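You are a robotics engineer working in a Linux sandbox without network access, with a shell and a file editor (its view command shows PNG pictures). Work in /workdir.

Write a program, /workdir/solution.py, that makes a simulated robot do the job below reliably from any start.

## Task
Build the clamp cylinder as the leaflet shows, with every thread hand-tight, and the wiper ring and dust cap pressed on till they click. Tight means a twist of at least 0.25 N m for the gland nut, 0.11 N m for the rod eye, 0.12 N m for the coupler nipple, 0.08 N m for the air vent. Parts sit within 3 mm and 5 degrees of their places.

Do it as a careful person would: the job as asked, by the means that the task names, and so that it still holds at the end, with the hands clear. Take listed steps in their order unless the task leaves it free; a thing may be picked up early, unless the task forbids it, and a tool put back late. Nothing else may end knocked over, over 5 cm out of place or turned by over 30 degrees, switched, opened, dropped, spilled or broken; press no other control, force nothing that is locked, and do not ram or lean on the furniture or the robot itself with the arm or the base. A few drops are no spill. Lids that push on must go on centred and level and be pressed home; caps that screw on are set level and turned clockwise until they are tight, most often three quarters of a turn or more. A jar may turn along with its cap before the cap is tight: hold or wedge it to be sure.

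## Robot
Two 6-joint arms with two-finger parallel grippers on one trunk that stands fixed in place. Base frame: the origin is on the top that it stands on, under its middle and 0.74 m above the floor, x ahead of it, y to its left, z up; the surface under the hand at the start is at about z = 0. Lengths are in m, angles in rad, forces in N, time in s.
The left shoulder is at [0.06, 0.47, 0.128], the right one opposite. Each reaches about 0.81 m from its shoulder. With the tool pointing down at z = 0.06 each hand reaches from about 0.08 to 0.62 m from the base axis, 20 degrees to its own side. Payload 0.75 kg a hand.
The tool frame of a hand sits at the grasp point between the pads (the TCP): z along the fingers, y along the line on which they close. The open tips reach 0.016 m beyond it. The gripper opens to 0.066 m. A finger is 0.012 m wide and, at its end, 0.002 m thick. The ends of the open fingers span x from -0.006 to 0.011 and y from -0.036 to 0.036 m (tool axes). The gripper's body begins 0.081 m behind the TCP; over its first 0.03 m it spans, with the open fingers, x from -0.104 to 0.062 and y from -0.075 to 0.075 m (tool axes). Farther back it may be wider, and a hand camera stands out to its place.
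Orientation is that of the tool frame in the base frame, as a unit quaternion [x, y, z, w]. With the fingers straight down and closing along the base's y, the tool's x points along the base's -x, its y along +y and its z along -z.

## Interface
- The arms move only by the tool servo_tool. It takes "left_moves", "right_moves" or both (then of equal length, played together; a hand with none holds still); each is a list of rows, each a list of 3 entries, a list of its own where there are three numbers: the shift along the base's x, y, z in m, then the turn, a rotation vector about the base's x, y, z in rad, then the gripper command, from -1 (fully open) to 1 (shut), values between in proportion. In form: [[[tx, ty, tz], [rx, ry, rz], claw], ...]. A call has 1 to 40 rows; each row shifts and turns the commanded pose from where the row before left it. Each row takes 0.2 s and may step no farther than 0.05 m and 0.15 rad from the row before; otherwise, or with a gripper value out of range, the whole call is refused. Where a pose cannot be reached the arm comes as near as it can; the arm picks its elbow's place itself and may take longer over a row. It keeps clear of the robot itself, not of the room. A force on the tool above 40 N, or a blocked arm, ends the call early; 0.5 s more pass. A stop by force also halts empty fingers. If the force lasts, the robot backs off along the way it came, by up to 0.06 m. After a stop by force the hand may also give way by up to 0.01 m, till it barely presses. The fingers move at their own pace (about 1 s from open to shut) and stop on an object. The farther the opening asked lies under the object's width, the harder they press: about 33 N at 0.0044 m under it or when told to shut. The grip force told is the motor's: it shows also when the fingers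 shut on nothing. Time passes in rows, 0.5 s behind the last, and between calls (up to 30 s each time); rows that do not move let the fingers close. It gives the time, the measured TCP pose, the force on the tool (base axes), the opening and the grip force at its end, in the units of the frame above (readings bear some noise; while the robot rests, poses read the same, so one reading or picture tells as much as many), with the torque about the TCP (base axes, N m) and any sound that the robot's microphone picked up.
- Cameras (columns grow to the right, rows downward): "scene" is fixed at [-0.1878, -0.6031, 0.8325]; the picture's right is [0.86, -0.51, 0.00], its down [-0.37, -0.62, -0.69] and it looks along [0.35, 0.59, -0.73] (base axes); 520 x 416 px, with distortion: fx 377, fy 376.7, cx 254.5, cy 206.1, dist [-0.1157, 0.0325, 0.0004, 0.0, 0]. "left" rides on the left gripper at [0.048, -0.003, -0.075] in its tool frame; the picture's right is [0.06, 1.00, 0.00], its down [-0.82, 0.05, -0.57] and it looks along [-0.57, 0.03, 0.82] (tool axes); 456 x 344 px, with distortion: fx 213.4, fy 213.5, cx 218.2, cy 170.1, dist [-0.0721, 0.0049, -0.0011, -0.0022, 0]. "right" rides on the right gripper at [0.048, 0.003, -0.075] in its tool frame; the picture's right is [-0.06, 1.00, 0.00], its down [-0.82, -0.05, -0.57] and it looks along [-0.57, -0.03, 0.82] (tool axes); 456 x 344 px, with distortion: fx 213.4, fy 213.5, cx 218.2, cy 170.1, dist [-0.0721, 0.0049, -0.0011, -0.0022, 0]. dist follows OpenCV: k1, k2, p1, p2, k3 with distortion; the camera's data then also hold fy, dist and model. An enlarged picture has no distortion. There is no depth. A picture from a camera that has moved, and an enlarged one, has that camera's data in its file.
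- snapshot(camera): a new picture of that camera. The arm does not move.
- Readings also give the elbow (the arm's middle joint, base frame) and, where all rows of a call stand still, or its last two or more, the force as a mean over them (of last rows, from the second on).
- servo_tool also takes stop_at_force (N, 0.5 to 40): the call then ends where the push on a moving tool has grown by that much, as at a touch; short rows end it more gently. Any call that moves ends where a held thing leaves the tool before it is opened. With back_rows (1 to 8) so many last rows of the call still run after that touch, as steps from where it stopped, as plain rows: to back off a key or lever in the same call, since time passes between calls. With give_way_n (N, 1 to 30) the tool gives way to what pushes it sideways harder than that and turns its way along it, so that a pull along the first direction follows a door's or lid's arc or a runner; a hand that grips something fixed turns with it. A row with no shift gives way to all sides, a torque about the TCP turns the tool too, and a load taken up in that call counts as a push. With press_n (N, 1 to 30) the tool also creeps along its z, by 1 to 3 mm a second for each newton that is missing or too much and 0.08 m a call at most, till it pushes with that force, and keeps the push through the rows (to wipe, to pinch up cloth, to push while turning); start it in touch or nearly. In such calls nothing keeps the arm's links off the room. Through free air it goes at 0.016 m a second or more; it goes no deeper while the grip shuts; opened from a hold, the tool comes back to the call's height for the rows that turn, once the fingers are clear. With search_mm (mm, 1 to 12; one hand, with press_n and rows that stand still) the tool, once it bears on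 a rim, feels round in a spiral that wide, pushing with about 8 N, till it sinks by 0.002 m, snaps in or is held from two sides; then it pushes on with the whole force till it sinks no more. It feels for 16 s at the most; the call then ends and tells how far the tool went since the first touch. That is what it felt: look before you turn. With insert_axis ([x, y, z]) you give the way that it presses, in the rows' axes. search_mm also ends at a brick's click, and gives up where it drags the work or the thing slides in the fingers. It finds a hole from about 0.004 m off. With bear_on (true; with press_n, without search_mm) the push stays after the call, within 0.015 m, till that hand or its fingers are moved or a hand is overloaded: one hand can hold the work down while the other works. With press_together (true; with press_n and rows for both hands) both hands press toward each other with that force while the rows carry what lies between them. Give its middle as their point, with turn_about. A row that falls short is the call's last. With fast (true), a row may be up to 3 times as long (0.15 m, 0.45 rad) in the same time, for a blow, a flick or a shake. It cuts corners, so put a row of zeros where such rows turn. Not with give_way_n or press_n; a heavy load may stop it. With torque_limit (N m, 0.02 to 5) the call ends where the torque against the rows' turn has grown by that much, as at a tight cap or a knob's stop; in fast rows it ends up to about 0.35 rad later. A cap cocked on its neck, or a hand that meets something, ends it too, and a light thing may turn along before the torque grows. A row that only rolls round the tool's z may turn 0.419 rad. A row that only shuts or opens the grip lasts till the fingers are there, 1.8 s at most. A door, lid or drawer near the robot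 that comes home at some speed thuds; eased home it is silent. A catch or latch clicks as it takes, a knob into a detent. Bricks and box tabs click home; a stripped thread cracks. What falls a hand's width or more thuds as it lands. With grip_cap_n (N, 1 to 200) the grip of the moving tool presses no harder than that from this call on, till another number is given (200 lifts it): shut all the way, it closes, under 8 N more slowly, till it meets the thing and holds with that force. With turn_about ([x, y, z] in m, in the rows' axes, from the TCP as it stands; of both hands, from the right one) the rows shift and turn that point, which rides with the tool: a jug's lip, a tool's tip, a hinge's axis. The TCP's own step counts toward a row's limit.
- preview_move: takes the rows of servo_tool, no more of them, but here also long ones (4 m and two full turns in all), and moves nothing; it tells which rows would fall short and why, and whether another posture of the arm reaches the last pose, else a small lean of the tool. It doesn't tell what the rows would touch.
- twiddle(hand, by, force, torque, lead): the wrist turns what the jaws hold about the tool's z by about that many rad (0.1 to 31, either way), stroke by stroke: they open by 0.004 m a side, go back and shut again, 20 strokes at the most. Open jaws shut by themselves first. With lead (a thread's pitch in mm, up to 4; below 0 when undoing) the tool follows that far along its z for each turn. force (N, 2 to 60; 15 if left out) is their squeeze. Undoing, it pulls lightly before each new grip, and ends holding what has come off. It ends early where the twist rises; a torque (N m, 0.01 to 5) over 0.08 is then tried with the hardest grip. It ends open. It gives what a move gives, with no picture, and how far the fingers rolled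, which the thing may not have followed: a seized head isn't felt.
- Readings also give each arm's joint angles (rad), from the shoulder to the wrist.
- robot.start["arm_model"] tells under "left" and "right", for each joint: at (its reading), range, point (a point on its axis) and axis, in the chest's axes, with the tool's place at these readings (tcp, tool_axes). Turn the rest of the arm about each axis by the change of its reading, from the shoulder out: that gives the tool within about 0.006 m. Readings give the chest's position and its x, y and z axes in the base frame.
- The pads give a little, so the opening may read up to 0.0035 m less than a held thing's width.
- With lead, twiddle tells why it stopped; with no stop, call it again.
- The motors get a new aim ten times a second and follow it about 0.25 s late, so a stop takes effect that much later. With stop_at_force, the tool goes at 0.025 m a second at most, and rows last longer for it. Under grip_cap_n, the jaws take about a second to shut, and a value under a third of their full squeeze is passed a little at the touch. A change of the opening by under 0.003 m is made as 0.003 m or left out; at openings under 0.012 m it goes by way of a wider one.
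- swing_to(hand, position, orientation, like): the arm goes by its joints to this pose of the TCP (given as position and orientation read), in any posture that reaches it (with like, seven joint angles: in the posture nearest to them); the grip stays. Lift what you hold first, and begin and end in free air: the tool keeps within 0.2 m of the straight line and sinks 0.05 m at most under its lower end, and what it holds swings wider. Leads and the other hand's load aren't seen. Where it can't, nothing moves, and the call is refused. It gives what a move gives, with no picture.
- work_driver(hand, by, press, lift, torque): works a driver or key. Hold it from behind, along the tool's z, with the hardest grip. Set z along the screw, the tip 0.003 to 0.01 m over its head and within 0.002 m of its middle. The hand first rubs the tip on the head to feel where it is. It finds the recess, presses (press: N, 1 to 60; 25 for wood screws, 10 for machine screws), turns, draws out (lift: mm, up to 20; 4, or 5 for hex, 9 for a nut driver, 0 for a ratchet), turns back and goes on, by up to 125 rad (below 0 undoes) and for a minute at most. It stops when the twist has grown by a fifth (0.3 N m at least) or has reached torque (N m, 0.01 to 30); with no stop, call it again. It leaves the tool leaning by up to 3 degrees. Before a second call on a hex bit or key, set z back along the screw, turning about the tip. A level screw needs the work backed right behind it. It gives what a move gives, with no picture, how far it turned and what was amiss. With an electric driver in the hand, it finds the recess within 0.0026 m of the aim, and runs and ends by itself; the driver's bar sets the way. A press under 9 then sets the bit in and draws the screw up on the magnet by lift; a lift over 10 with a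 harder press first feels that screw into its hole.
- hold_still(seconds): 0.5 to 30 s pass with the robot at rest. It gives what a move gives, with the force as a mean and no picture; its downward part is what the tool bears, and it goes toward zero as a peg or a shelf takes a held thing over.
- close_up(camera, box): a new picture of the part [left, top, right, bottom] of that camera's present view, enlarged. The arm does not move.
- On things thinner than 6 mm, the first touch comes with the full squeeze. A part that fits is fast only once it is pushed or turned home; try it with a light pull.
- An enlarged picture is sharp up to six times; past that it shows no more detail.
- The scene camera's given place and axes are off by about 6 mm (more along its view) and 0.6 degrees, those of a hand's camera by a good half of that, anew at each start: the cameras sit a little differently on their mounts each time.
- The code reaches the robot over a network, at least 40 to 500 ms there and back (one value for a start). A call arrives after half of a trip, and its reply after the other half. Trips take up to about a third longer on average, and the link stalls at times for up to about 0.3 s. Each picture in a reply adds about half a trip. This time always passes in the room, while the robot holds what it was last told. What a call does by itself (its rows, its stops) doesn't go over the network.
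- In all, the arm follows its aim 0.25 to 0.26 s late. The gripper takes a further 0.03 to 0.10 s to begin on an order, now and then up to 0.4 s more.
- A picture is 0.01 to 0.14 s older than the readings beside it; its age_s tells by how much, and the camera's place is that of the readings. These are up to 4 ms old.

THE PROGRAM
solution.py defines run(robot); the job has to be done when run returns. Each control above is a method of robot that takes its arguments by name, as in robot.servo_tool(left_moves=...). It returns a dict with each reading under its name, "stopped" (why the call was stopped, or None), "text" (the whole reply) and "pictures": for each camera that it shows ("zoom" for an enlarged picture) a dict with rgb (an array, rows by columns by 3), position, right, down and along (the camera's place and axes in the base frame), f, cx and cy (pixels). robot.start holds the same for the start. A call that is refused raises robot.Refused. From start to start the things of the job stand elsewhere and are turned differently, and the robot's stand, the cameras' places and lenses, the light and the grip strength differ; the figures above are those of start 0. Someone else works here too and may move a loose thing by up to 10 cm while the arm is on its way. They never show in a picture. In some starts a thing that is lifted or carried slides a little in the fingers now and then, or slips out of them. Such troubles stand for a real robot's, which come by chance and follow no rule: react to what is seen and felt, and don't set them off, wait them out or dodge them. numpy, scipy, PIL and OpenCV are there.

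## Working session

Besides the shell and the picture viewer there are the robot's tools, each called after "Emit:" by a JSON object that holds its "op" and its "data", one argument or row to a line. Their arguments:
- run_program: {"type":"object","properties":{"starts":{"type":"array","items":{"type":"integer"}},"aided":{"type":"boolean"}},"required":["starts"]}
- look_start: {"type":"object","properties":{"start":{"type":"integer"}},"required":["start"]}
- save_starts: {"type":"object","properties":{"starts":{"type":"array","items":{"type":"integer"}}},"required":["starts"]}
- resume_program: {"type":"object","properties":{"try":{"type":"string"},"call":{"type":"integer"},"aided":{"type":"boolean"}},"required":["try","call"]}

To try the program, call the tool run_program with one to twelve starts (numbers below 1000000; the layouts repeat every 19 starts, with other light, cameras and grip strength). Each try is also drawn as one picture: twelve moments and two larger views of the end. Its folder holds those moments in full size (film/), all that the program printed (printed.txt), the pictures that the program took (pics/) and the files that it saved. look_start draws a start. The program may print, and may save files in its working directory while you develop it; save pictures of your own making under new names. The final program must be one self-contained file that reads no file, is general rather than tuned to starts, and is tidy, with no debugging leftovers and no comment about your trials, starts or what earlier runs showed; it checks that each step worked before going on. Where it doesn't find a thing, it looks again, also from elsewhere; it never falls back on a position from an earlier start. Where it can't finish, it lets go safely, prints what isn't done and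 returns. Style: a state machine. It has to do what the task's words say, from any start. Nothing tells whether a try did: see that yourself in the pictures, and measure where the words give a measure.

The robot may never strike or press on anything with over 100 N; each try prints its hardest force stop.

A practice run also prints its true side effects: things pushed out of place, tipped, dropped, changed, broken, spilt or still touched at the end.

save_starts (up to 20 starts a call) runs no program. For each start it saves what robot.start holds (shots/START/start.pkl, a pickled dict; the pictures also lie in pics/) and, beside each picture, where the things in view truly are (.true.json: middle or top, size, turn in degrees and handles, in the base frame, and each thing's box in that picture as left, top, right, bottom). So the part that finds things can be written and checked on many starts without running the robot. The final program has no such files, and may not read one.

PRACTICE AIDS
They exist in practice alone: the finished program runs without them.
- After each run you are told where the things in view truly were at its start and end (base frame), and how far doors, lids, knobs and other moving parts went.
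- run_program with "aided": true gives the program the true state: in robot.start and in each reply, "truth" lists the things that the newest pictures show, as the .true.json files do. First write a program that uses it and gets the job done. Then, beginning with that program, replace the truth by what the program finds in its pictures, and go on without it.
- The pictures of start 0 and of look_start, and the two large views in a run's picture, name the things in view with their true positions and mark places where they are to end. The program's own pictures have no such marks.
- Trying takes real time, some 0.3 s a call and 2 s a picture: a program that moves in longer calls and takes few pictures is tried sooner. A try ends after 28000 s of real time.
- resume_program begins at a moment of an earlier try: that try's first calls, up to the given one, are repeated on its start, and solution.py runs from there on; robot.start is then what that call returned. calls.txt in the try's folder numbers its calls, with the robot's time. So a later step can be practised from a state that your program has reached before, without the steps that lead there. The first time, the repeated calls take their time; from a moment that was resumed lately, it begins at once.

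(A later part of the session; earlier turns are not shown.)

```bash
cd /workdir && ls && wc -l src/*.py dev/*.py && cat src/10_maths.py src/20_solids.py src/30_shapes.py
```

```text
build.py
dev
mont.py
pics
runs
shots
solution.py
src
start0
    92 src/10_maths.py
   149 src/20_solids.py
    76 src/30_shapes.py
   234 src/40_arm.py
   192 src/50_view.py
    63 src/55_calib.py
   109 src/60_things.py
   297 src/65_world.py
    83 dev/exp.py
     9 dev/fake.py
    63 dev/harness.py
    34 dev/kin.py
    66 dev/lab.py
    22 dev/plan_survey.py
    17 dev/replay.py
    50 dev/shapefit.py
    16 dev/shapes.py
  1226 dev/sol.py
    11 dev/t1.py
    17 dev/t10.py
    40 dev/t11.py
    24 dev/t12.py
     8 dev/t13.py
     8 dev/t2.py
    32 dev/t3.py
     7 dev/t4.py
    16 dev/t5.py
    40 dev/t6.py
    14 dev/t7.py
    15 dev/t8.py
    15 dev/t9.py
   123 dev/vis.py
    59 dev/xlib.py
  3227 total
"""Builds the clamp cylinder with two arms, guided by their hand cameras.

The parts are found by colour and measured by fitting their edges.  The same
measurements calibrate the arms.  A state machine then mounts part after part
in the leaflet's order and checks each step before it goes on.
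"""
import itertools

import cv2
import numpy as np
from scipy.spatial import ConvexHull
from scipy.spatial.transform import Rotation

MM = 1e-3
PI = np.pi
X, Y, Z = np.eye(3)
norm = np.linalg.norm


# ---------------------------------------------------------------- poses

def rot(vector):
    """The rotation matrix of a rotation vector."""
    return cv2.Rodrigues(np.array(vector, float))[0]


def rotvec(matrix):
    """The rotation vector of a rotation matrix."""
    m = matrix
    v = np.array([m[2, 1] - m[1, 2], m[0, 2] - m[2, 0], m[1, 0] - m[0, 1]]) / 2
    sin, cos = norm(v), (m[0, 0] + m[1, 1] + m[2, 2] - 1) / 2
    if cos < -0.99:
        return Rotation.from_matrix(m[:3, :3]).as_rotvec()
    return v * np.arctan2(sin, cos) / sin if sin > 1e-12 else v


def frame(position=(0, 0, 0), rotation=np.eye(3)):
    pose = np.eye(4)
    pose[:3, :3], pose[:3, 3] = rotation, position
    return pose


def spin(angle):
    return frame(rotation=rot(Z * angle))


def inverse(pose):
    return frame(-pose[:3, :3].T @ pose[:3, 3], pose[:3, :3].T)


def carry(pose, points):
    """Points of a frame, given in the frame that its pose refers to."""
    return np.asarray(points) @ pose[:3, :3].T + pose[:3, 3]


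def nudged(pose, step):
    """The pose shifted by step[:3] and turned about its origin by step[3:]."""
    return frame(pose[:3, 3] + step[:3], rot(step[3:]) @ pose[:3, :3])


def raised(pose, height):
    return frame(Z * height) @ pose


def difference(pose, other):
    """The step that nudges other into pose."""
    return np.r_[pose[:3, 3] - other[:3, 3], rotvec(pose[:3, :3] @ other[:3, :3].T)]


def unit(vector):
    return vector / (norm(vector, axis=-1, keepdims=True) + 1e-12)


def wrap(angle):
    return (angle + PI) % (2 * PI) - PI


def heading(vector):
    return np.arctan2(vector[1], vector[0])


def angle_between(a, b):
    return np.arctan2(norm(np.cross(a, b)), a @ b)


def pointing(yaw, tilt=0.0):
    """Fingers down, the camera looking along yaw; tilt swings them that way."""
    return rot(Z * yaw) @ rot(-Y * tilt) @ np.diag([-1.0, 1.0, -1.0])


def grid(*axes):
    return np.stack(np.meshgrid(*axes, indexing="ij"), -1).reshape(-1, len(axes))
# ---------------------------------------------------------------- solids

def along_line(a, b, spacing):
    """Evenly spread points on a line, and its direction at each."""
    count = int(round(norm(b - a) / spacing))
    share = (np.arange(count)[:, None] + 0.5) / max(count, 1)
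    return a + share * (b - a), np.tile(unit(b - a), (count, 1))


class Lathe:
    """A turned solid, or a bore if cut; the profile lists (radius, height) in mm."""

    def __init__(self, profile, at=(0, 0, 0), turn=(0, 0, 0), cut=False):
        self.profile = np.array(profile, float) * MM
        self.pose = frame(np.array(at) * MM, rot(turn))
        self.local = inverse(self.pose)
        self.cut = cut
        low, high = self.profile[0, 1], self.profile[-1, 1]
        self.centre = carry(self.pose, Z * (low + high) / 2)
        self.radius = np.hypot(self.profile[:, 0].max(), (high - low) / 2)
        self.points = self.skin(4 * MM)

    def gap(self, points):
        """Roughly the distance to the surface, negative inside."""
        x, y, z = np.moveaxis(carry(self.local, points), -1, 0)
        radii, heights = self.profile.T
        beyond = np.maximum(heights[0] - z, z - heights[-1])
        return np.maximum(np.hypot(x, y) - np.interp(z, heights, radii), beyond)

    def edges(self, eye, spacing):
        """Points and directions of its rims, and of its outline from the eye."""
        found = []
        for radius, height in self.profile:
            count = max(12, int(2 * PI * radius / spacing))
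            a = np.arange(count) * 2 * PI / count
            ring = np.c_[np.cos(a), np.sin(a), 0 * a]
            found.append((radius * ring + Z * height, np.cross(Z, ring)))
        eye = carry(self.local, eye)
        for (r0, z0), (r1, z1) in zip(self.profile, self.profile[1:]):
            if self.cut or z1 - z0 < spacing:
                continue
            level = r0 + (r1 - r0) / (z1 - z0) * (eye[2] - z0)
            half = np.arccos(np.clip(level / (norm(eye[:2]) + 1e-9), -1, 1))
            for a in heading(eye) + np.array([-half, half]):
                out = np.array([np.cos(a), np.sin(a), 0])
                found.append(along_line(r0 * out + Z * z0, r1 * out + Z * z1, spacing))
        points, directions = map(np.vstack, zip(*found))
        return carry(self.pose, points), directions @ self.pose[:3, :3].T

    def skin(self, spacing):
        """Points all over its surface."""
        radii, heights = self.profile.T
        levels = np.r_[heights, np.arange(heights[0], heights[-1], 2 * spacing)[1:]]
        radii = np.r_[radii, np.interp(levels[len(radii):], heights, radii)]
        count = 4 * int(np.clip(PI * radii.max() / spacing / 2, 3, 6))
        angles = np.arange(count) * 2 * PI / count
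        rings = [np.c_[r * np.cos(angles), r * np.sin(angles), np.full(count, z)]
                 for r, z in zip(radii, levels)]
        return carry(self.pose, np.vstack(rings))


class Block:
    """The convex solid around some corners, given in mm."""

    cut = False

    def __init__(self, corners):
        self.corners = np.array(corners, float) * MM
        hull = ConvexHull(self.corners)
        self.planes = np.unique(hull.equations.round(6), axis=0)
        self.lines = [
            self.corners[np.intersect1d(hull.simplices[i], hull.simplices[j])]
            for i, around in enumerate(hull.neighbors) for j in around
            if i < j and hull.equations[i, :3] @ hull.equations[j, :3] < 0.98]
        self.centre = self.corners.mean(0)
        self.radius = norm(self.corners - self.centre, axis=1).max()
        self.points = self.skin(4 * MM)

    def gap(self, points):
        return (points @ self.planes[:, :3].T + self.planes[:, 3]).max(-1)

    def edges(self, eye, spacing):
        return tuple(map(np.vstack, zip(*(along_line(a, b, spacing) for a, b in self.lines))))

    def skin(self, spacing):
        return np.vstack([self.corners, self.edges(None, spacing)[0]])


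def box(xs, ys, zs):
    return Block(grid(xs, ys, zs))


def prism(sides, across, zs):
    """A regular prism with a pair of flats facing along y."""
    angles = PI / 2 + (np.arange(sides) + 0.5) * 2 * PI / sides
    radius = across / 2 / np.cos(PI / sides)
    return Block([(radius * np.cos(a), radius * np.sin(a), z) for a in angles for z in zs])


def bore(radius, low, high, at=(0, 0, 0), turn=(0, 0, 0)):
    return Lathe([(radius, low), (radius, high)], at, turn, cut=True)


def within(shape, points):
    """Which points lie inside a shape, which is a list of solids."""
    inside = np.zeros(points.shape[:-1], bool)
    for solid in sorted(shape, key=lambda solid: solid.cut):
        near = ((points - solid.centre) ** 2).sum(-1) < (solid.radius + MM) ** 2
        if near.any():
            gap = solid.gap(points[near])
            if solid.cut:
                inside[near] &= gap > 0.1 * MM
            else:
                inside[near] |= gap < -0.1 * MM
    return inside


SIGHT_STEPS = np.cumsum(np.linspace(0.4, 5, 90)) * MM


def hidden(points, eye, bodies):
    """Which points the bodies, pairs of shape and pose, hide from the eye."""
    rays, lengths = unit(eye - points), norm(eye - points, axis=1)
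    blocked = np.zeros(len(points), bool)
    for shape, pose in bodies:
        centres = carry(pose, [solid.centre for solid in shape])[:, None] - points
        radii = np.array([solid.radius for solid in shape])[:, None]
        ahead = np.clip((centres * rays).sum(-1), 0, lengths)
        near = norm(centres - ahead[..., None] * rays, axis=-1) < radii
        which = np.flatnonzero(near.any(0) & ~blocked)
        if len(which):
            first = np.where(near, np.maximum(ahead - radii, 0), np.inf).min(0)[which]
            steps = np.minimum(first[:, None] + SIGHT_STEPS, lengths[which, None])
            probes = points[which, None] + rays[which, None] * steps[..., None]
            blocked[which] = within(shape, carry(inverse(pose), probes)).any(1)
    return blocked


def clearance(points, bodies, enough=0.03):
    """The least gap between the points and the bodies, up to enough."""
    least = enough
    for shape, pose in bodies:
        local = carry(inverse(pose), points)
        low, high = local.min(0), local.max(0)
        for solid in shape:
            off = norm(solid.centre - np.clip(solid.centre, low, high))
            if not solid.cut and off < solid.radius + least:
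                least = min(least, solid.gap(local).min())
    return least
# ---------------------------------------------------------------- the things, in mm

VENT_PORT, NIPPLE_PORT = (-60, 0, 88), (74, 0, 54)
VENT_HOLE, NIPPLE_HOLE = (28, 0, 20), (-28, 0, 20)

SHAPES = {
    "cylinder body": [
        box((-61.8, 94.9), (-37.8, 37.8), (1.2, 11)),
        box((57, 91), (-17, 17), (12, 54)),
        box((-72, -20), (-12, 12), (67.1, 88)),
        Lathe([(25.9, 22), (25.9, 96.5), (23.4, 96.5), (23.4, 111.9)]),
        bore(20.8, 24.5, 111.9), bore(5.9, -12, 0, VENT_PORT), bore(7.5, -12, 0, NIPPLE_PORT),
        *(bore(5.4, 1, 12, (x, y, 0)) for x in (-50, 82) for y in (-27, 27))],
    "fitting holder": [
        box((-55, 55), (-26, 26), (0, 20)),
        bore(5.6, -15, 0, VENT_HOLE), bore(7.2, -15, 0, NIPPLE_HOLE)],
    "air vent": [
        Lathe([(3.5, 0), (4.8, 1.5), (4.8, 9)]), prism(6, 17, (9.3, 18.7)),
        Lathe([(7, 19), (5.5, 30)])],
    "coupler nipple": [
        Lathe([(5, 0), (6.5, 1.5), (6.5, 10)]), prism(6, 22, (10.3, 20.7)),
        Lathe([(7.6, 21), (7.6, 37), (5, 40)])],
    "dust cap": [Lathe([(11.5, 0), (11.5, 21), (10, 22.6)]), bore(8, 0, 19)],
    "piston rod": [
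        Lathe([(19.5, 0.5), (19.5, 14)]),
        Lathe([(9, 14), (9, 141), (6, 144), (6, 156.5), (4, 159)])],
    "stop tube": [Lathe([(13, 0.5), (13, 29.5)]), bore(9.5, 0.5, 29.5)],
    "return spring": [Lathe([(17.7, 1), (17.7, 52)]), bore(14.3, 1, 52)],
    "guide bush": [Lathe([(19.6, 0.5), (19.6, 14), (23, 14), (23, 21.6)]), bore(9.55, 0.5, 21.6)],
    "rod seal": [Lathe([(15, 0), (15, 8)]), bore(9.5, 0, 8)],
    "gland nut": [
        Lathe([(29, 0), (29, 28.4), (27, 32.9), (12.2, 32.9), (12.2, 39)]),
        bore(9.6, 29, 39), bore(24, 0, 29)],
    "wiper ring": [Lathe([(17.4, 0.3), (17.4, 11.8)]), bore(13, 0.3, 7), bore(9.4, 7, 11.8)],
    "rod eye": [
        Lathe([(12, 0), (12, 16), (7, 21)]), bore(6.5, 0, 15),
        Lathe([(17, -7), (17, 7)], (0, 0, 35), X * PI / 2),
        bore(6.25, -7, 7, (0, 0, 35), X * PI / 2)],
    "leaflet": [Block([(x, y, z) for x in (-210, 210)
                       for y, z in ((-96, 0), (96, 0), (96, 265))])],
}

TRUNK = [
    Lathe([(65, 0), (65, 85)], (5, 0, 0)),
    Lathe([(26, 0), (26, 700)], (20, 0, 30), -Y * 0.31)]
ARM_FOOT = [Lathe([(105, 0), (105, 25), (70, 25), (70, 170)]), box((-220, 0), (-105, 105), (0, 80))]
WALLS = ([box((595, 700), (-700, 700), (0, 700)), box((-100, 700), (575, 700), (0, 700)),
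          box((-100, 700), (-700, -600), (0, 700))], np.eye(4))

FINGERS = [[Block([(x, side * y, z) for xs, ys, z in (
    ((-2.7, 8.6), (0, 2.2), 15.8), ((-18, 22), (2, 24), -44),
    ((-21, 25), (4, 24), -62), ((-16, 20), (5, 26), -81)) for x in xs for y in ys])]
    for side in (-1, 1)]
PALM = [
    box((-35, 35), (-75, 75), (-115, -81)),
    box((-118, -30), (-28, 28), (-150, -83)),
    box((30, 62), (-10, 10), (-115, -68)),
    box((-32, 32), (-32, 32), (-225, -115))]


def skin(shape, spacing):
    return np.vstack([solid.skin(spacing) for solid in shape if not solid.cut])


FINGER_SKINS = [skin(finger, 5 * MM) for finger in FINGERS]
PALM_SKIN = skin(PALM, 12 * MM)
LINK = [Lathe([(38, 0), (38, 305)])]


def fingers(gap):
    """Both fingers as bodies in the tool frame."""
    return [(finger, frame(Y * side * gap / 2)) for finger, side in zip(FINGERS, (-1, 1))]


def hand_skin(gap):
    return np.vstack([PALM_SKIN, FINGER_SKINS[0] - Y * gap / 2, FINGER_SKINS[1] + Y * gap / 2])
```

```bash
cd /workdir && cat src/40_arm.py src/50_view.py
```

```text
# ---------------------------------------------------------------- the arms

OPEN = 66 * MM
FAST, SLOW = 35 * MM, 8 * MM    # ways per row


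class Trouble(Exception):
    """A step did not work; the state machine decides what follows."""


class Arm:
    """One arm: its kinematics, its calibration and its moves.

    Joint vectors are in the motors' terms, mirrored for the left arm so that
    both arms are alike.  Poses are the true ones as far as calibrated.
    """

    JOINTS = [0, 1, 3, 4, 5, 6]
    AXES = np.array([Z, Y, Y, Z, Y, Z])
    DEAD_BAND = np.array([3.2, 5.5, 5, 0.5, 0.5, 2]) * 1e-3

    def __init__(self, link, side):
        self.link, self.side = link, side
        start = link.last
        model = start["arm_model"][side]
        points = np.array(model["point"])[self.JOINTS] + start["chest position"]
        axes = np.array(model["axis"])[self.JOINTS]
        angles = np.array(model["at"])[self.JOINTS]
        self.signs = np.where(self.AXES[:, 2] > 0, np.sign(axes[0, 2]), 1)
        self.limits = np.sort(np.array(model["range"])[self.JOINTS].T * self.signs, axis=0)
        self.shoulder = points[1]
        turns = self.turns(angles * self.signs)
        tool = frame(np.add(model["tcp"], start["chest position"]),
                     Rotation.from_matrix(np.transpose(model["tool_axes"])).as_matrix())
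        self.upper = turns[1].T @ (points[2] - points[1]) * [1, 0, 1]
        self.fore = norm(points[4] - points[2])
        self.flange = frame(Z * norm(tool[:3, 3] - points[4]), turns[5].T @ tool[:3, :3])
        self.offsets = np.zeros(6)
        self.lens = start["pictures"][side]
        self.given_mount = inverse(tool) @ camera_pose(self.lens)
        self.mount = self.given_mount
        self.slack = np.zeros(6)
        self.claw = -1.0
        self.table_colour = np.array([0.43, -0.18])

    # kinematics

    def turns(self, q):
        return list(itertools.accumulate(map(rot, self.AXES * q[:, None]), np.matmul))

    def chain(self, q):
        """The tool's pose, and a point and the axis of each joint."""
        turns = self.turns(q)
        elbow = self.shoulder + turns[1] @ self.upper
        wrist = elbow + turns[2][:, 2] * self.fore
        points = np.array([self.shoulder] * 2 + [elbow] + [wrist] * 3)
        axes = np.einsum("ijk,ik->ij", turns, self.AXES)
        return frame(wrist, turns[5]) @ self.flange, points, axes

    def tool_at(self, q):
        return self.chain(q + self.offsets)[0]

    def solve(self, pose, spare=0.06):
        """The joints for a pose, elbow up and wrist bent down, or None."""
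        wrist = pose @ inverse(self.flange)
        arm = wrist[:3, 3] - self.shoulder
        upper, span = norm(self.upper), norm(arm)
        bend = (span ** 2 - upper ** 2 - self.fore ** 2) / (2 * upper * self.fore)
        if abs(bend) > 0.985:
            return None
        bend, crook = np.arccos(bend), np.arctan2(self.upper[0], self.upper[2])
        lean = np.arccos(arm[2] / span) - np.arcsin(self.fore * np.sin(bend) / span)
        q = np.array([heading(arm), lean - crook, bend + crook, 0, 0, 0])
        rest = rot(Y * -(q[1] + q[2])) @ rot(Z * -q[0]) @ wrist[:3, :3]
        q[3:] = heading(rest[:2, 2]), np.arccos(rest[2, 2]), np.arctan2(rest[2, 1], -rest[2, 0])
        q = wrap(q - self.offsets)
        inside = (q > self.limits[0] + spare) & (q < self.limits[1] - spare)
        return q if inside.all() and q[4] > 0.25 else None

    def aloft(self, waist, radius, yaw=0.0, tilt=0.0):
        """A posture with the fingers above all that stands on the table."""
        place = self.shoulder * [1, 1, 0] + [radius * np.cos(waist), radius * np.sin(waist), 0.31]
        return self.solve(frame(place, pointing(waist + yaw, tilt)), 0.15)

    def rising(self, q, height, radius):
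        """Postures that lift the hand straight up, drawing it in where that is needed."""
        path, pose = [q], self.tool_at(q)
        while len(path) < 40:
            inward = (self.shoulder - pose[:3, 3]) * [1, 1, 0]
            lift = min(15 * MM, height - pose[2, 3])
            if lift < MM and norm(inward) < radius:
                break
            steps = [Z * lift, Z * lift + unit(inward) * 15 * MM] if lift >= MM else []
            for step in steps + [unit(inward) * 15 * MM]:
                q = self.solve(frame(step) @ pose, 0.03)
                if q is not None and abs(q - path[-1]).max() < 0.5:
                    break
            else:
                break
            pose = frame(step) @ pose
            path.append(q)
        return path

    # readings

    def read(self, name):
        return self.link.last[f"{self.side}_{name}"]

    @property
    def q(self):
        """The joint readings, refined by the finer position reading."""
        q = np.array(self.read("joint angles"))[self.JOINTS] * self.signs
        tool, points, axes = self.chain(q)
        jacobian = np.cross(axes, tool[:3, 3] - points).T
        miss = self.read("position") - tool[:3, 3]
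        return q + jacobian.T @ np.linalg.solve(jacobian @ jacobian.T + 0.03 * np.eye(3), miss)

    def q_of(self, picture):
        """The joints at which a picture of the hand's camera was taken."""
        q, goal = self.q, camera_pose(picture) @ inverse(self.given_mount)
        for _ in range(2):
            tool, points, axes = self.chain(q)
            jacobian = np.c_[np.cross(axes, tool[:3, 3] - points), axes].T
            q = q + np.linalg.lstsq(jacobian, difference(goal, tool), rcond=1e-3)[0]
        return q

    @property
    def tool(self):
        return self.tool_at(self.q)

    pose = tool

    @property
    def gap(self):
        return self.read("finger_gap")

    def bodies(self, q):
        """The hand and both links as bodies."""
        tool, points, _ = self.chain(q + self.offsets)
        found = [(PALM, tool)] + [(shape, tool @ pose) for shape, pose in fingers(self.gap)]
        for a, b in (points[1:3], points[2:4]):
            turn = unit(np.cross(Z, b - a)) * angle_between(Z, b - a)
            found.append((LINK, frame(a, rot(turn))))
        return found

    # moves

    def send(self, rows, **options):
        """Plays rows of shift and turn; tells why the arm stopped, if it did."""
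        for first in range(0, len(rows), 40):
            moves = [[list(row[:3]), list(row[3:]), self.claw] for row in rows[first:first + 40]]
            reply = self.link.call("servo_tool", **{f"{self.side}_moves": moves}, **options)
            if reply["stopped"]:
                self.slack = np.zeros(6)
                return reply["stopped"]
        return None

    def command(self, q):
        """The commanded pose that holds the soft joints at q against weight and friction."""
        tool, points, axes = self.chain(q)
        hand, ahead = carry(tool, -0.11 * Z), np.cross(axes[1], Z)
        sag = np.zeros(6)
        sag[1] = (0.030 * (hand - points[1]) + 0.043 * (points[2] - points[1])) @ ahead
        sag[2] = 0.032 * (hand - points[2]) @ ahead
        return self.chain(q - sag + self.slack * self.DEAD_BAND)[0]

    def follow(self, path, **options):
        """Goes through joint vectors."""
        poses = [self.command(path[0])]
        for before, q in zip(path, path[1:]):
            self.slack = np.where(abs(q - before) > 3e-4, np.sign(q - before), self.slack)
            poses.append(self.command(q))
        return self.send([difference(b, a) for a, b in zip(poses, poses[1:])], **options)

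    def paced(self, corners, pace):
        """A joint path through the corners, in rows that ease in and out."""
        fine = np.vstack([np.linspace(a, b, 1 + int(20 * abs(b - a).max()), endpoint=False)
                          for a, b in zip(corners, corners[1:])] + [corners[-1]])
        poses = [self.chain(q)[0] for q in fine]
        steps = np.array([difference(b, a) for a, b in zip(poses, poses[1:])])
        rows = np.max([norm(steps[:, :3], axis=1) / pace, norm(steps[:, 3:], axis=1) / 0.12,
                       abs(np.diff(fine, axis=0)).max(1) / 0.15], axis=0)
        done = np.r_[0, np.cumsum(rows + 1e-9)]
        count = int(done[-1]) + 1 + 2 * (done[-1] > 1)
        speed = np.minimum(1, np.minimum(np.arange(count) + 1, count - np.arange(count)) / 2)
        marks = np.r_[0, np.cumsum(speed)] / speed.sum() * done[-1]
        return np.array([np.interp(marks, done, column) for column in fine.T]).T

    def line(self, goal, pace=SLOW, **options):
        """Moves the tool straight to a pose."""
        start = self.tool
        step = difference(goal, start)
        count = int(max(norm(step[:3]) / pace, norm(step[3:]) / 0.1)) + 1
        path = [self.solve(nudged(start, step * (k + 1) / count), 0) for k in range(count)]
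        if any(q is None for q in path):
            raise Trouble(f"out of the {self.side} arm's reach")
        return self.follow([self.q] + path, **options)

    def correct(self, goal):
        """One short step to a pose, which leaves alone the joints that are nearly right."""
        q, aim = self.q, self.solve(goal, 0)
        if aim is None:
            raise Trouble(f"out of the {self.side} arm's reach")
        return self.follow(self.paced([q, np.where(abs(aim - q) < 7e-4, q, aim)], 20 * MM))

    def settle(self, goal, aside=0.7 * MM, height=2 * MM, ahead=0.02):
        """Corrects the tool until a point ahead of it is near enough to its goal."""
        lead = frame(Z * ahead)
        for _ in range(8):
            miss = difference(goal @ lead, self.tool @ lead)
            if norm(miss[:2]) < aside and abs(miss[2]) < height and norm(miss[3:]) < 0.02:
                break
            self.correct(goal)

    def set_gap(self, gap, **options):
        self.claw = float(np.clip(1 - 2 * gap / OPEN, -1, 1))
        return self.send([np.zeros(6)], **options)


class Link:
    """The robot, with its latest readings."""

    def __init__(self, robot):
        self.robot, self.last = robot, dict(robot.start)

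    def call(self, control, **arguments):
        reply = getattr(self.robot, control)(**arguments)
        self.last.update(reply)
        return reply


def camera_pose(picture):
    axes = np.transpose([picture["right"], picture["down"], picture["along"]])
    return frame(picture["position"], Rotation.from_matrix(axes).as_matrix())
# ---------------------------------------------------------------- pictures

# Colours as log(red / green) and log(blue / green), less those of the table.
TINTS = {"grey": (-0.38, 0.11), "green": (-0.7, -0.25), "blue": (-0.55, 0.6), "red": (0.5, 0.03),
         "brass": (-0.1, -0.42), "wood": (-0.19, -0.16)}


class View:
    """One picture of a hand camera, free of distortion."""

    def __init__(self, picture, arm):
        rgb = np.asarray(picture["rgb"])
        self.f, self.middle = picture["f"], np.array([picture["cx"], picture["cy"]])
        self.size = np.array(rgb.shape[1::-1])
        if "dist" in picture:
            lens = np.array([[self.f, 0, self.middle[0]], [0, picture["fy"], self.middle[1]], Z])
            ideal = np.array([[self.f, 0, self.middle[0]], [0, self.f, self.middle[1]], Z])
            rgb = cv2.undistort(rgb, lens, np.array(picture["dist"], float), None, ideal)
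        self.rgb = rgb
        self.tones = cv2.GaussianBlur(np.sqrt(rgb.astype(np.float32) / 255), (0, 0), 0.8)
        self.arm, self.q, self.gap = arm, arm.q_of(picture), arm.gap
        self.slopes, self.tints = {}, {}
        logs = np.log(cv2.GaussianBlur(rgb.astype(np.float32), (0, 0), 0.8) + 4)
        colour = logs[..., ::2] - logs[..., 1:2]
        reddish = (abs(colour - [0.5, -0.17]) < 0.24).all(-1) & (rgb[..., 0] > 70)
        if "dist" in picture and reddish.mean() > 0.08:
            arm.table_colour = np.median(colour[reddish], axis=0)
        self.colour = (colour - arm.table_colour).astype(np.float32)

    @property
    def tool(self):
        return self.arm.tool_at(self.q)

    @property
    def pose(self):
        return self.tool @ self.arm.mount

    def fingers(self):
        tool = self.tool
        return [(shape, tool @ pose) for shape, pose in fingers(self.gap)]

    def project(self, points):
        seen = carry(inverse(self.pose), points)
        return seen[..., :2] / np.maximum(seen[..., 2:], 2 * MM) * self.f + self.middle

    def rays(self, pixels):
        slopes = (np.asarray(pixels, float) - self.middle) / self.f
        return np.concatenate([slopes, np.ones_like(slopes[..., :1])], -1) @ self.pose[:3, :3].T

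    def on_level(self, pixels, height):
        """Where the rays through some pixels meet a level plane."""
        rays, eye = self.rays(pixels), self.pose[:3, 3]
        return eye + rays * (height - eye[2]) / np.minimum(rays[..., 2:], -1e-3)

    def pixel_size(self, point):
        return carry(inverse(self.pose), point)[2] / self.f

    def contains(self, pixels, margin=4):
        return ((pixels > margin) & (pixels < self.size - 1 - margin)).all(-1)

    def tint(self, name):
        """How strongly each pixel shows a tint, from 0 to 1."""
        if name not in self.tints:
            if name == "table":
                strength = np.clip(2 - norm(self.colour, axis=-1) / 0.1, 0, 1)
            else:
                pure = np.array(TINTS[name])
                along = self.colour @ pure / (pure @ pure)
                aside = abs(self.colour @ [-pure[1], pure[0]]) / (pure @ pure)
                strength = np.clip((along - 0.3) / 0.45, 0, 1) \
                    * np.clip((0.65 - aside / np.maximum(along, 0.3)) / 0.25, 0, 1)
            self.tints[name] = strength.astype(np.float32)
        return self.tints[name]

    def cover(self, bodies):
        """The mask of the pixels that the bodies cover."""
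        mask = np.zeros(self.size[::-1], np.uint8)
        to_camera = inverse(self.pose)
        for shape, pose in bodies:
            for solid in shape:
                points = carry(pose, solid.points)
                points = points[carry(to_camera, points)[:, 2] > 5 * MM]
                if len(points) > 2 and not solid.cut:
                    corners = self.project(points).clip(-2e4, 2e4).round().astype(np.int32)
                    cv2.fillConvexPoly(mask, cv2.convexHull(corners), 1)
        return mask

    def outline(self, shape, pose, others=()):
        """The visible edge points of a body, with their pixels and normals."""
        eye = self.pose[:3, 3]
        spacing = max(1.2 * MM, 6 * self.pixel_size(pose[:3, 3]))
        edges = [solid.edges(carry(inverse(pose), eye), spacing) for solid in shape]
        points, directions = map(np.vstack, zip(*edges))
        points, directions = carry(pose, points), directions @ pose[:3, :3].T
        pixels = self.project(points)
        tangents = self.project(points + directions * 0.1 * MM) - pixels
        shown = self.contains(pixels)
        shown[shown] = ~hidden(points[shown], eye, [(shape, pose), *self.fingers(), *others])
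        return points[shown], pixels[shown], unit(tangents[shown] @ [[0, 1], [-1, 0]])

    def find_edges(self, pixels, normals, reach):
        """The offset of the best edge along each normal, and its weight."""
        half = int(np.ceil(2 * reach)) + 3
        offsets = np.arange(-half, half + 1) * 0.5
        profiles = 0
        for aside in (-1.5, 0, 1.5):
            probes = ((pixels + aside * normals @ [[0, 1], [-1, 0]])[:, None]
                      + normals[:, None] * offsets[:, None]).astype(np.float32)
            profiles = profiles + cv2.remap(self.tones, probes, None, cv2.INTER_LINEAR,
                                            borderMode=cv2.BORDER_REPLICATE) / 3
        slope = norm(profiles[:, 2:] - profiles[:, :-2], axis=2)
        before, here, after = slope[:, :-2], slope[:, 1:-1], slope[:, 2:]
        offsets = offsets[2:-2]
        merit = ((here >= after) & (here > before)) * np.minimum(here, 0.06) \
            * np.exp(-0.5 * (offsets / (0.6 * reach)) ** 2)
        best = np.arange(len(pixels)), merit.argmax(1)
        bow = np.minimum(before[best] - 2 * here[best] + after[best], -1e-9)
        weights = np.clip((here[best] - 0.008) / 0.03, 0, 1) * (merit[best] > 0)
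        shifts = np.clip(0.25 * (before[best] - after[best]) / bow, -0.5, 0.5)
        return offsets[best[1]] + shifts, weights

    def agreement(self, pixels, normals, shifts, blur):
        """For each shift, how well the picture's edges run along an outline (up to 1)."""
        if blur not in self.slopes:
            tones = cv2.GaussianBlur(self.tones, (0, 0), blur) if blur else self.tones
            dx, dy = (cv2.Sobel(tones, cv2.CV_32F, *d) * np.hypot(1, blur) / 8 for d in ((1, 0), (0, 1)))
            self.slopes[blur] = np.dstack([(dx * dx).sum(2), (dx * dy).sum(2), (dy * dy).sum(2)])
        probes = (shifts[:, None] + pixels).astype(np.float32)
        xx, xy, yy = np.moveaxis(cv2.remap(self.slopes[blur], probes, None, cv2.INTER_LINEAR), -1, 0)
        u, v = normals.T
        across = np.maximum(xx * u * u + 2 * xy * u * v + yy * v * v, 0)
        energy = xx + yy + 1e-9
        return ((2 * (across / energy) ** 2 - 0.75) / 1.25 * energy / (energy + 0.012 ** 2)).mean(1)

    def filling(self, tint, body, others, shifts):
        """For each shift, how well a tint fills a body's silhouette and ends there (up to 1)."""
        inside, blocked = self.cover([body]), self.cover([*self.fingers(), *others])
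        width = max(2.5, 0.14 * np.sqrt(inside.sum()))
        around = cv2.distanceTransform(1 - inside, cv2.DIST_L2, 3)
        means = []
        for mask in (inside > 0, (around > 1) & (around < 1 + width)):
            pixels = np.argwhere(mask & (blocked == 0))[:, ::-1]
            if len(pixels) < 10:
                return np.zeros(len(shifts))
            pixels = pixels[np.linspace(0, len(pixels) - 1, 199).astype(int)]
            probes = (shifts[:, None] + pixels).astype(np.float32)
            means.append(cv2.remap(self.tint(tint), probes, None, cv2.INTER_NEAREST).mean(1))
        return means[0] - means[1]


class Fit:
    """A body's pose, drawn onto the edges in a view.

    The spread tells how far the pose may be from the first guess: shifts along
    and turns about the given axes.
    """

    def __init__(self, view, shape, guess, spread, others=(), axes=np.eye(3), reach=2 * MM):
        self.view, self.pose, self.score, self.count = view, guess, 0.0, 0
        scale = max(min(view.pixel_size(carry(guess, solid.centre)) for solid in shape), 0.02 * MM)
        prior = np.kron(np.eye(2), axes.T) / np.array(spread)[:, None]
        fine = max(1.5, 0.4 * MM / scale)
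        for reach in np.geomspace(max(reach / scale, 2 * fine), fine, 5):
            points, pixels, normals = view.outline(shape, self.pose, others)
            if len(points) < 12:
                self.score = 0.0
                return
            offsets, weights = view.find_edges(pixels, normals, reach)
            jacobian = self.jacobian(points, normals)
            step, drift = np.zeros(6), prior @ difference(self.pose, guess)
            for _ in range(4):
                misses = jacobian @ step - offsets
                trust = weights / (1 + (4 * misses / reach) ** 2) / (0.8 * reach) ** 2
                self.hessian = jacobian.T @ (jacobian * trust[:, None])
                self.gradient = jacobian.T @ (trust * misses)
                change = np.linalg.solve(self.hessian + prior.T @ prior,
                                         -self.gradient - prior.T @ (drift + prior @ step))
                step += change
            self.gradient += self.hessian @ change
            self.pose = nudged(self.pose, step)
        _, pixels, normals = view.outline(shape, self.pose, others)
        self.count = len(pixels)
        if self.count:
            self.score = view.agreement(pixels, normals, np.zeros((1, 2)), 0)[0]

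    def jacobian(self, points, normals):
        """How a nudge of the pose moves the edge points along their normals."""
        camera = self.view.pose
        seen = carry(inverse(camera), points)
        pulls = np.c_[normals, -(normals * seen[:, :2]).sum(1) / seen[:, 2]]
        pulls = pulls * self.view.f / seen[:, 2:] @ camera[:3, :3].T
        return np.c_[pulls, np.cross(points - self.pose[:3, 3], pulls)]
```

```bash
cd /workdir && cat src/55_calib.py src/60_things.py
```

```text
# ---------------------------------------------------------------- calibration

class Spot:
    """Where a thing stands or lies on the table, for as long as it stays there."""

    def __init__(self, pose):
        self.pose = pose


class Sighting:
    """A fit of a thing at a spot, boiled down to a weighted measure of its pose."""

    def __init__(self, fit, spot):
        view = fit.view
        self.arm, self.q, self.camera = view.arm, view.q, view.pose
        self.spot, self.pose = spot, fit.pose
        ray = fit.pose[:3, 3] - self.camera[:3, 3]
        sway = np.vstack([np.cross(np.eye(3), ray).T, np.eye(3)]) * 0.002
        doubt = sway @ sway.T + np.diag([0.3 * MM] * 3 + [0.01] * 3) ** 2
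        doubt[:3, :3] += np.outer(ray, ray) * (0.004 + 0.02 / np.sqrt(fit.count)) ** 2
        soften = np.linalg.inv(np.eye(6) + fit.hessian @ doubt)
        values, vectors = np.linalg.eigh(soften @ fit.hessian)
        keep = values > 4
        self.root = vectors.T[keep] * np.sqrt(values[keep, None])
        self.bias = vectors.T[keep] @ soften @ fit.gradient / np.sqrt(values[keep])

    def linearised(self):
        """Its weighted miss, and how that changes with joints, mount and spot."""
        tool, points, axes = self.arm.chain(self.q + self.arm.offsets)
        camera, place = tool @ self.arm.mount, self.spot.pose[:3, 3]
        points = np.vstack([points, np.tile(camera[:3, 3], (3, 1))])
        axes = np.vstack([axes, tool[:3, :3].T])
        turning = -np.c_[np.cross(axes, place - points), axes].T
        shifting = -np.vstack([tool[:3, :3], np.zeros((3, 3))])
        change = np.c_[turning[:, :6], shifting, turning[:, 6:], np.eye(6)[:, [0, 1, 5]]]
        then = self.camera @ inverse(camera)
        miss = self.root @ difference(then @ self.spot.pose, self.pose) + self.bias
        return miss, self.root @ np.kron(np.eye(2), then[:3, :3]) @ change


def calibrate(arms, sightings, rounds=3):
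    """Adjusts joint offsets, camera mounts and spots to all the sightings."""
    spots = list(dict.fromkeys(sighting.spot for sighting in sightings))
    prior = np.repeat([0.03, 3 * MM, 0.005], [6, 3, 3]) ** -2.0
    first = 12 * len(arms)
    for _ in range(rounds if sightings else 0):
        state = np.concatenate([np.r_[arm.offsets, difference(arm.mount, arm.given_mount)]
                                for arm in arms] + [np.zeros(3 * len(spots))])
        hessian = np.diag(np.r_[np.tile(prior, len(arms)), np.tile([1, 1, 10], len(spots))])
        gradient = hessian @ state
        rows = [sighting.linearised() for sighting in sightings]
        usual = max(8, 3 * np.median([miss @ miss for miss, _ in rows]))
        for sighting, (miss, change) in zip(sightings, rows):
            which = np.r_[12 * arms.index(sighting.arm) + np.arange(12),
                          first + 3 * spots.index(sighting.spot) + np.arange(3)]
            weight = 1 / (1 + miss @ miss / usual)
            hessian[np.ix_(which, which)] += weight * change.T @ change
            gradient[which] += weight * change.T @ miss
        step = np.linalg.solve(hessian, -gradient)
        for arm, part in zip(arms, step[:first].reshape(-1, 12)):
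            arm.offsets, arm.mount = arm.offsets + part[:6], nudged(arm.mount, part[6:])
        for spot, (x, y, yaw) in zip(spots, step[first:].reshape(-1, 3)):
            spot.pose = nudged(spot.pose, np.array([x, y, 0, 0, 0, yaw]))
# ---------------------------------------------------------------- things and their recognition

UPRIGHT = 0


class Thing:
    """A thing of the job.  It is at a spot, on a parent (thing or arm), or lost."""

    def __init__(self, name, tint, tilts=(UPRIGHT,), turned=True):
        self.name, self.tint, self.shape = name, tint, SHAPES[name]
        self.points = skin(self.shape, 4 * MM)
        low, high = self.points.min(0), self.points.max(0)
        self.centre, self.size = (low + high) / 2, high - low
        self.tilts, self.turned = np.radians(tilts), turned
        self.spot = self.parent = self.local = None
        self.last_seen = None

    def __str__(self):
        return self.name

    @property
    def pose(self):
        if self.parent is not None:
            return None if self.parent.pose is None else self.parent.pose @ self.local
        return self.spot.pose if self.spot else None

    @property
    def middle(self):
        return carry(self.pose, self.centre)

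    @property
    def body(self):
        return self.shape, self.pose

    def put_at(self, pose):
        self.spot, self.parent = Spot(pose), None

    def put_on(self, parent, local):
        self.spot, self.parent, self.local = None, parent, local

    def lose(self):
        self.last_seen = self.middle
        self.spot = self.parent = None

    def resting(self, middle, yaw, tilt):
        """Its pose on the table with its middle over a point."""
        rotation = rot(Z * yaw) @ rot(X * tilt)
        position = middle - rotation @ self.centre
        position[2] = -(self.points @ rotation[2]).min() if tilt else 0
        return frame(position, rotation)

    def ways_to_rest(self, middle, tilts):
        for tilt in tilts:
            alike = self.turned and abs(np.sin(tilt)) < 0.1
            for yaw in [0] if alike else np.arange(20) * PI / 10:
                yield self.resting(middle, yaw, tilt)

    def levelled(self, pose):
        """The resting pose nearest to a measured one."""
        tilt = self.tilts[np.argmin(abs(self.tilts - angle_between(pose[:3, 2], Z)))]
        yaw = heading(pose[:3, 2]) + PI / 2 if abs(np.sin(tilt)) > 0.1 else heading(pose[:3, 0])
        return self.resting(carry(pose, self.centre), yaw, tilt)


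def square(half, steps):
    return grid(*[np.linspace(-half, half, 2 * steps + 1)] * 2)


def match(view, thing, guesses, reach, spread, others):
    """The best fit of a thing near any of the guesses, which may be reach pixels off.

    Its quality runs up to 1 and joins the evidence of colour and edges.
    """
    def slide(pose, half, steps, edges):
        shifts = square(half, steps)
        merit = view.filling(thing.tint, (thing.shape, pose), others, shifts)
        if edges:
            _, pixels, normals = view.outline(thing.shape, pose, others)
            if len(pixels):
                merit = merit + view.agreement(pixels, normals, shifts, round(half / steps))
        middle = carry(pose, thing.centre)
        moved = view.on_level(view.project(middle) + shifts[merit.argmax()], middle[2])
        return merit.max(), frame(moved - middle) @ pose

    found = sorted((slide(pose, reach, 8, False) for pose in guesses), key=lambda f: -f[0])
    best = None
    for merit, pose in found[:4]:
        if merit < max(0.15, found[0][0] - 0.2):
            break
        scale = view.pixel_size(carry(pose, thing.centre))
        pose = slide(pose, max(reach / 5, 3 * MM / scale), 6, True)[1]
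        fit = Fit(view, thing.shape, pose, spread, others, reach=max(2 * MM, thing.size.max() / 25))
        filling = view.filling(thing.tint, (thing.shape, fit.pose), others, np.zeros((1, 2)))[0]
        fit.quality = np.sqrt(max(filling, 0) * max(fit.score, 0))
        if best is None or fit.quality > best.quality:
            best = fit
    return best


def blobs(mask):
    """The pixels of each patch of a mask, the largest first."""
    count, labels = cv2.connectedComponents(mask.astype(np.uint8))
    sizes = np.bincount(labels.ravel())
    return [np.argwhere(labels == i)[:, ::-1]
            for i in sorted(range(1, count), key=lambda i: -sizes[i]) if sizes[i] > 20]


def grown(mask, pixels):
    return cv2.dilate(mask.astype(np.uint8), np.ones((2 * pixels + 1,) * 2, np.uint8)) > 0
```

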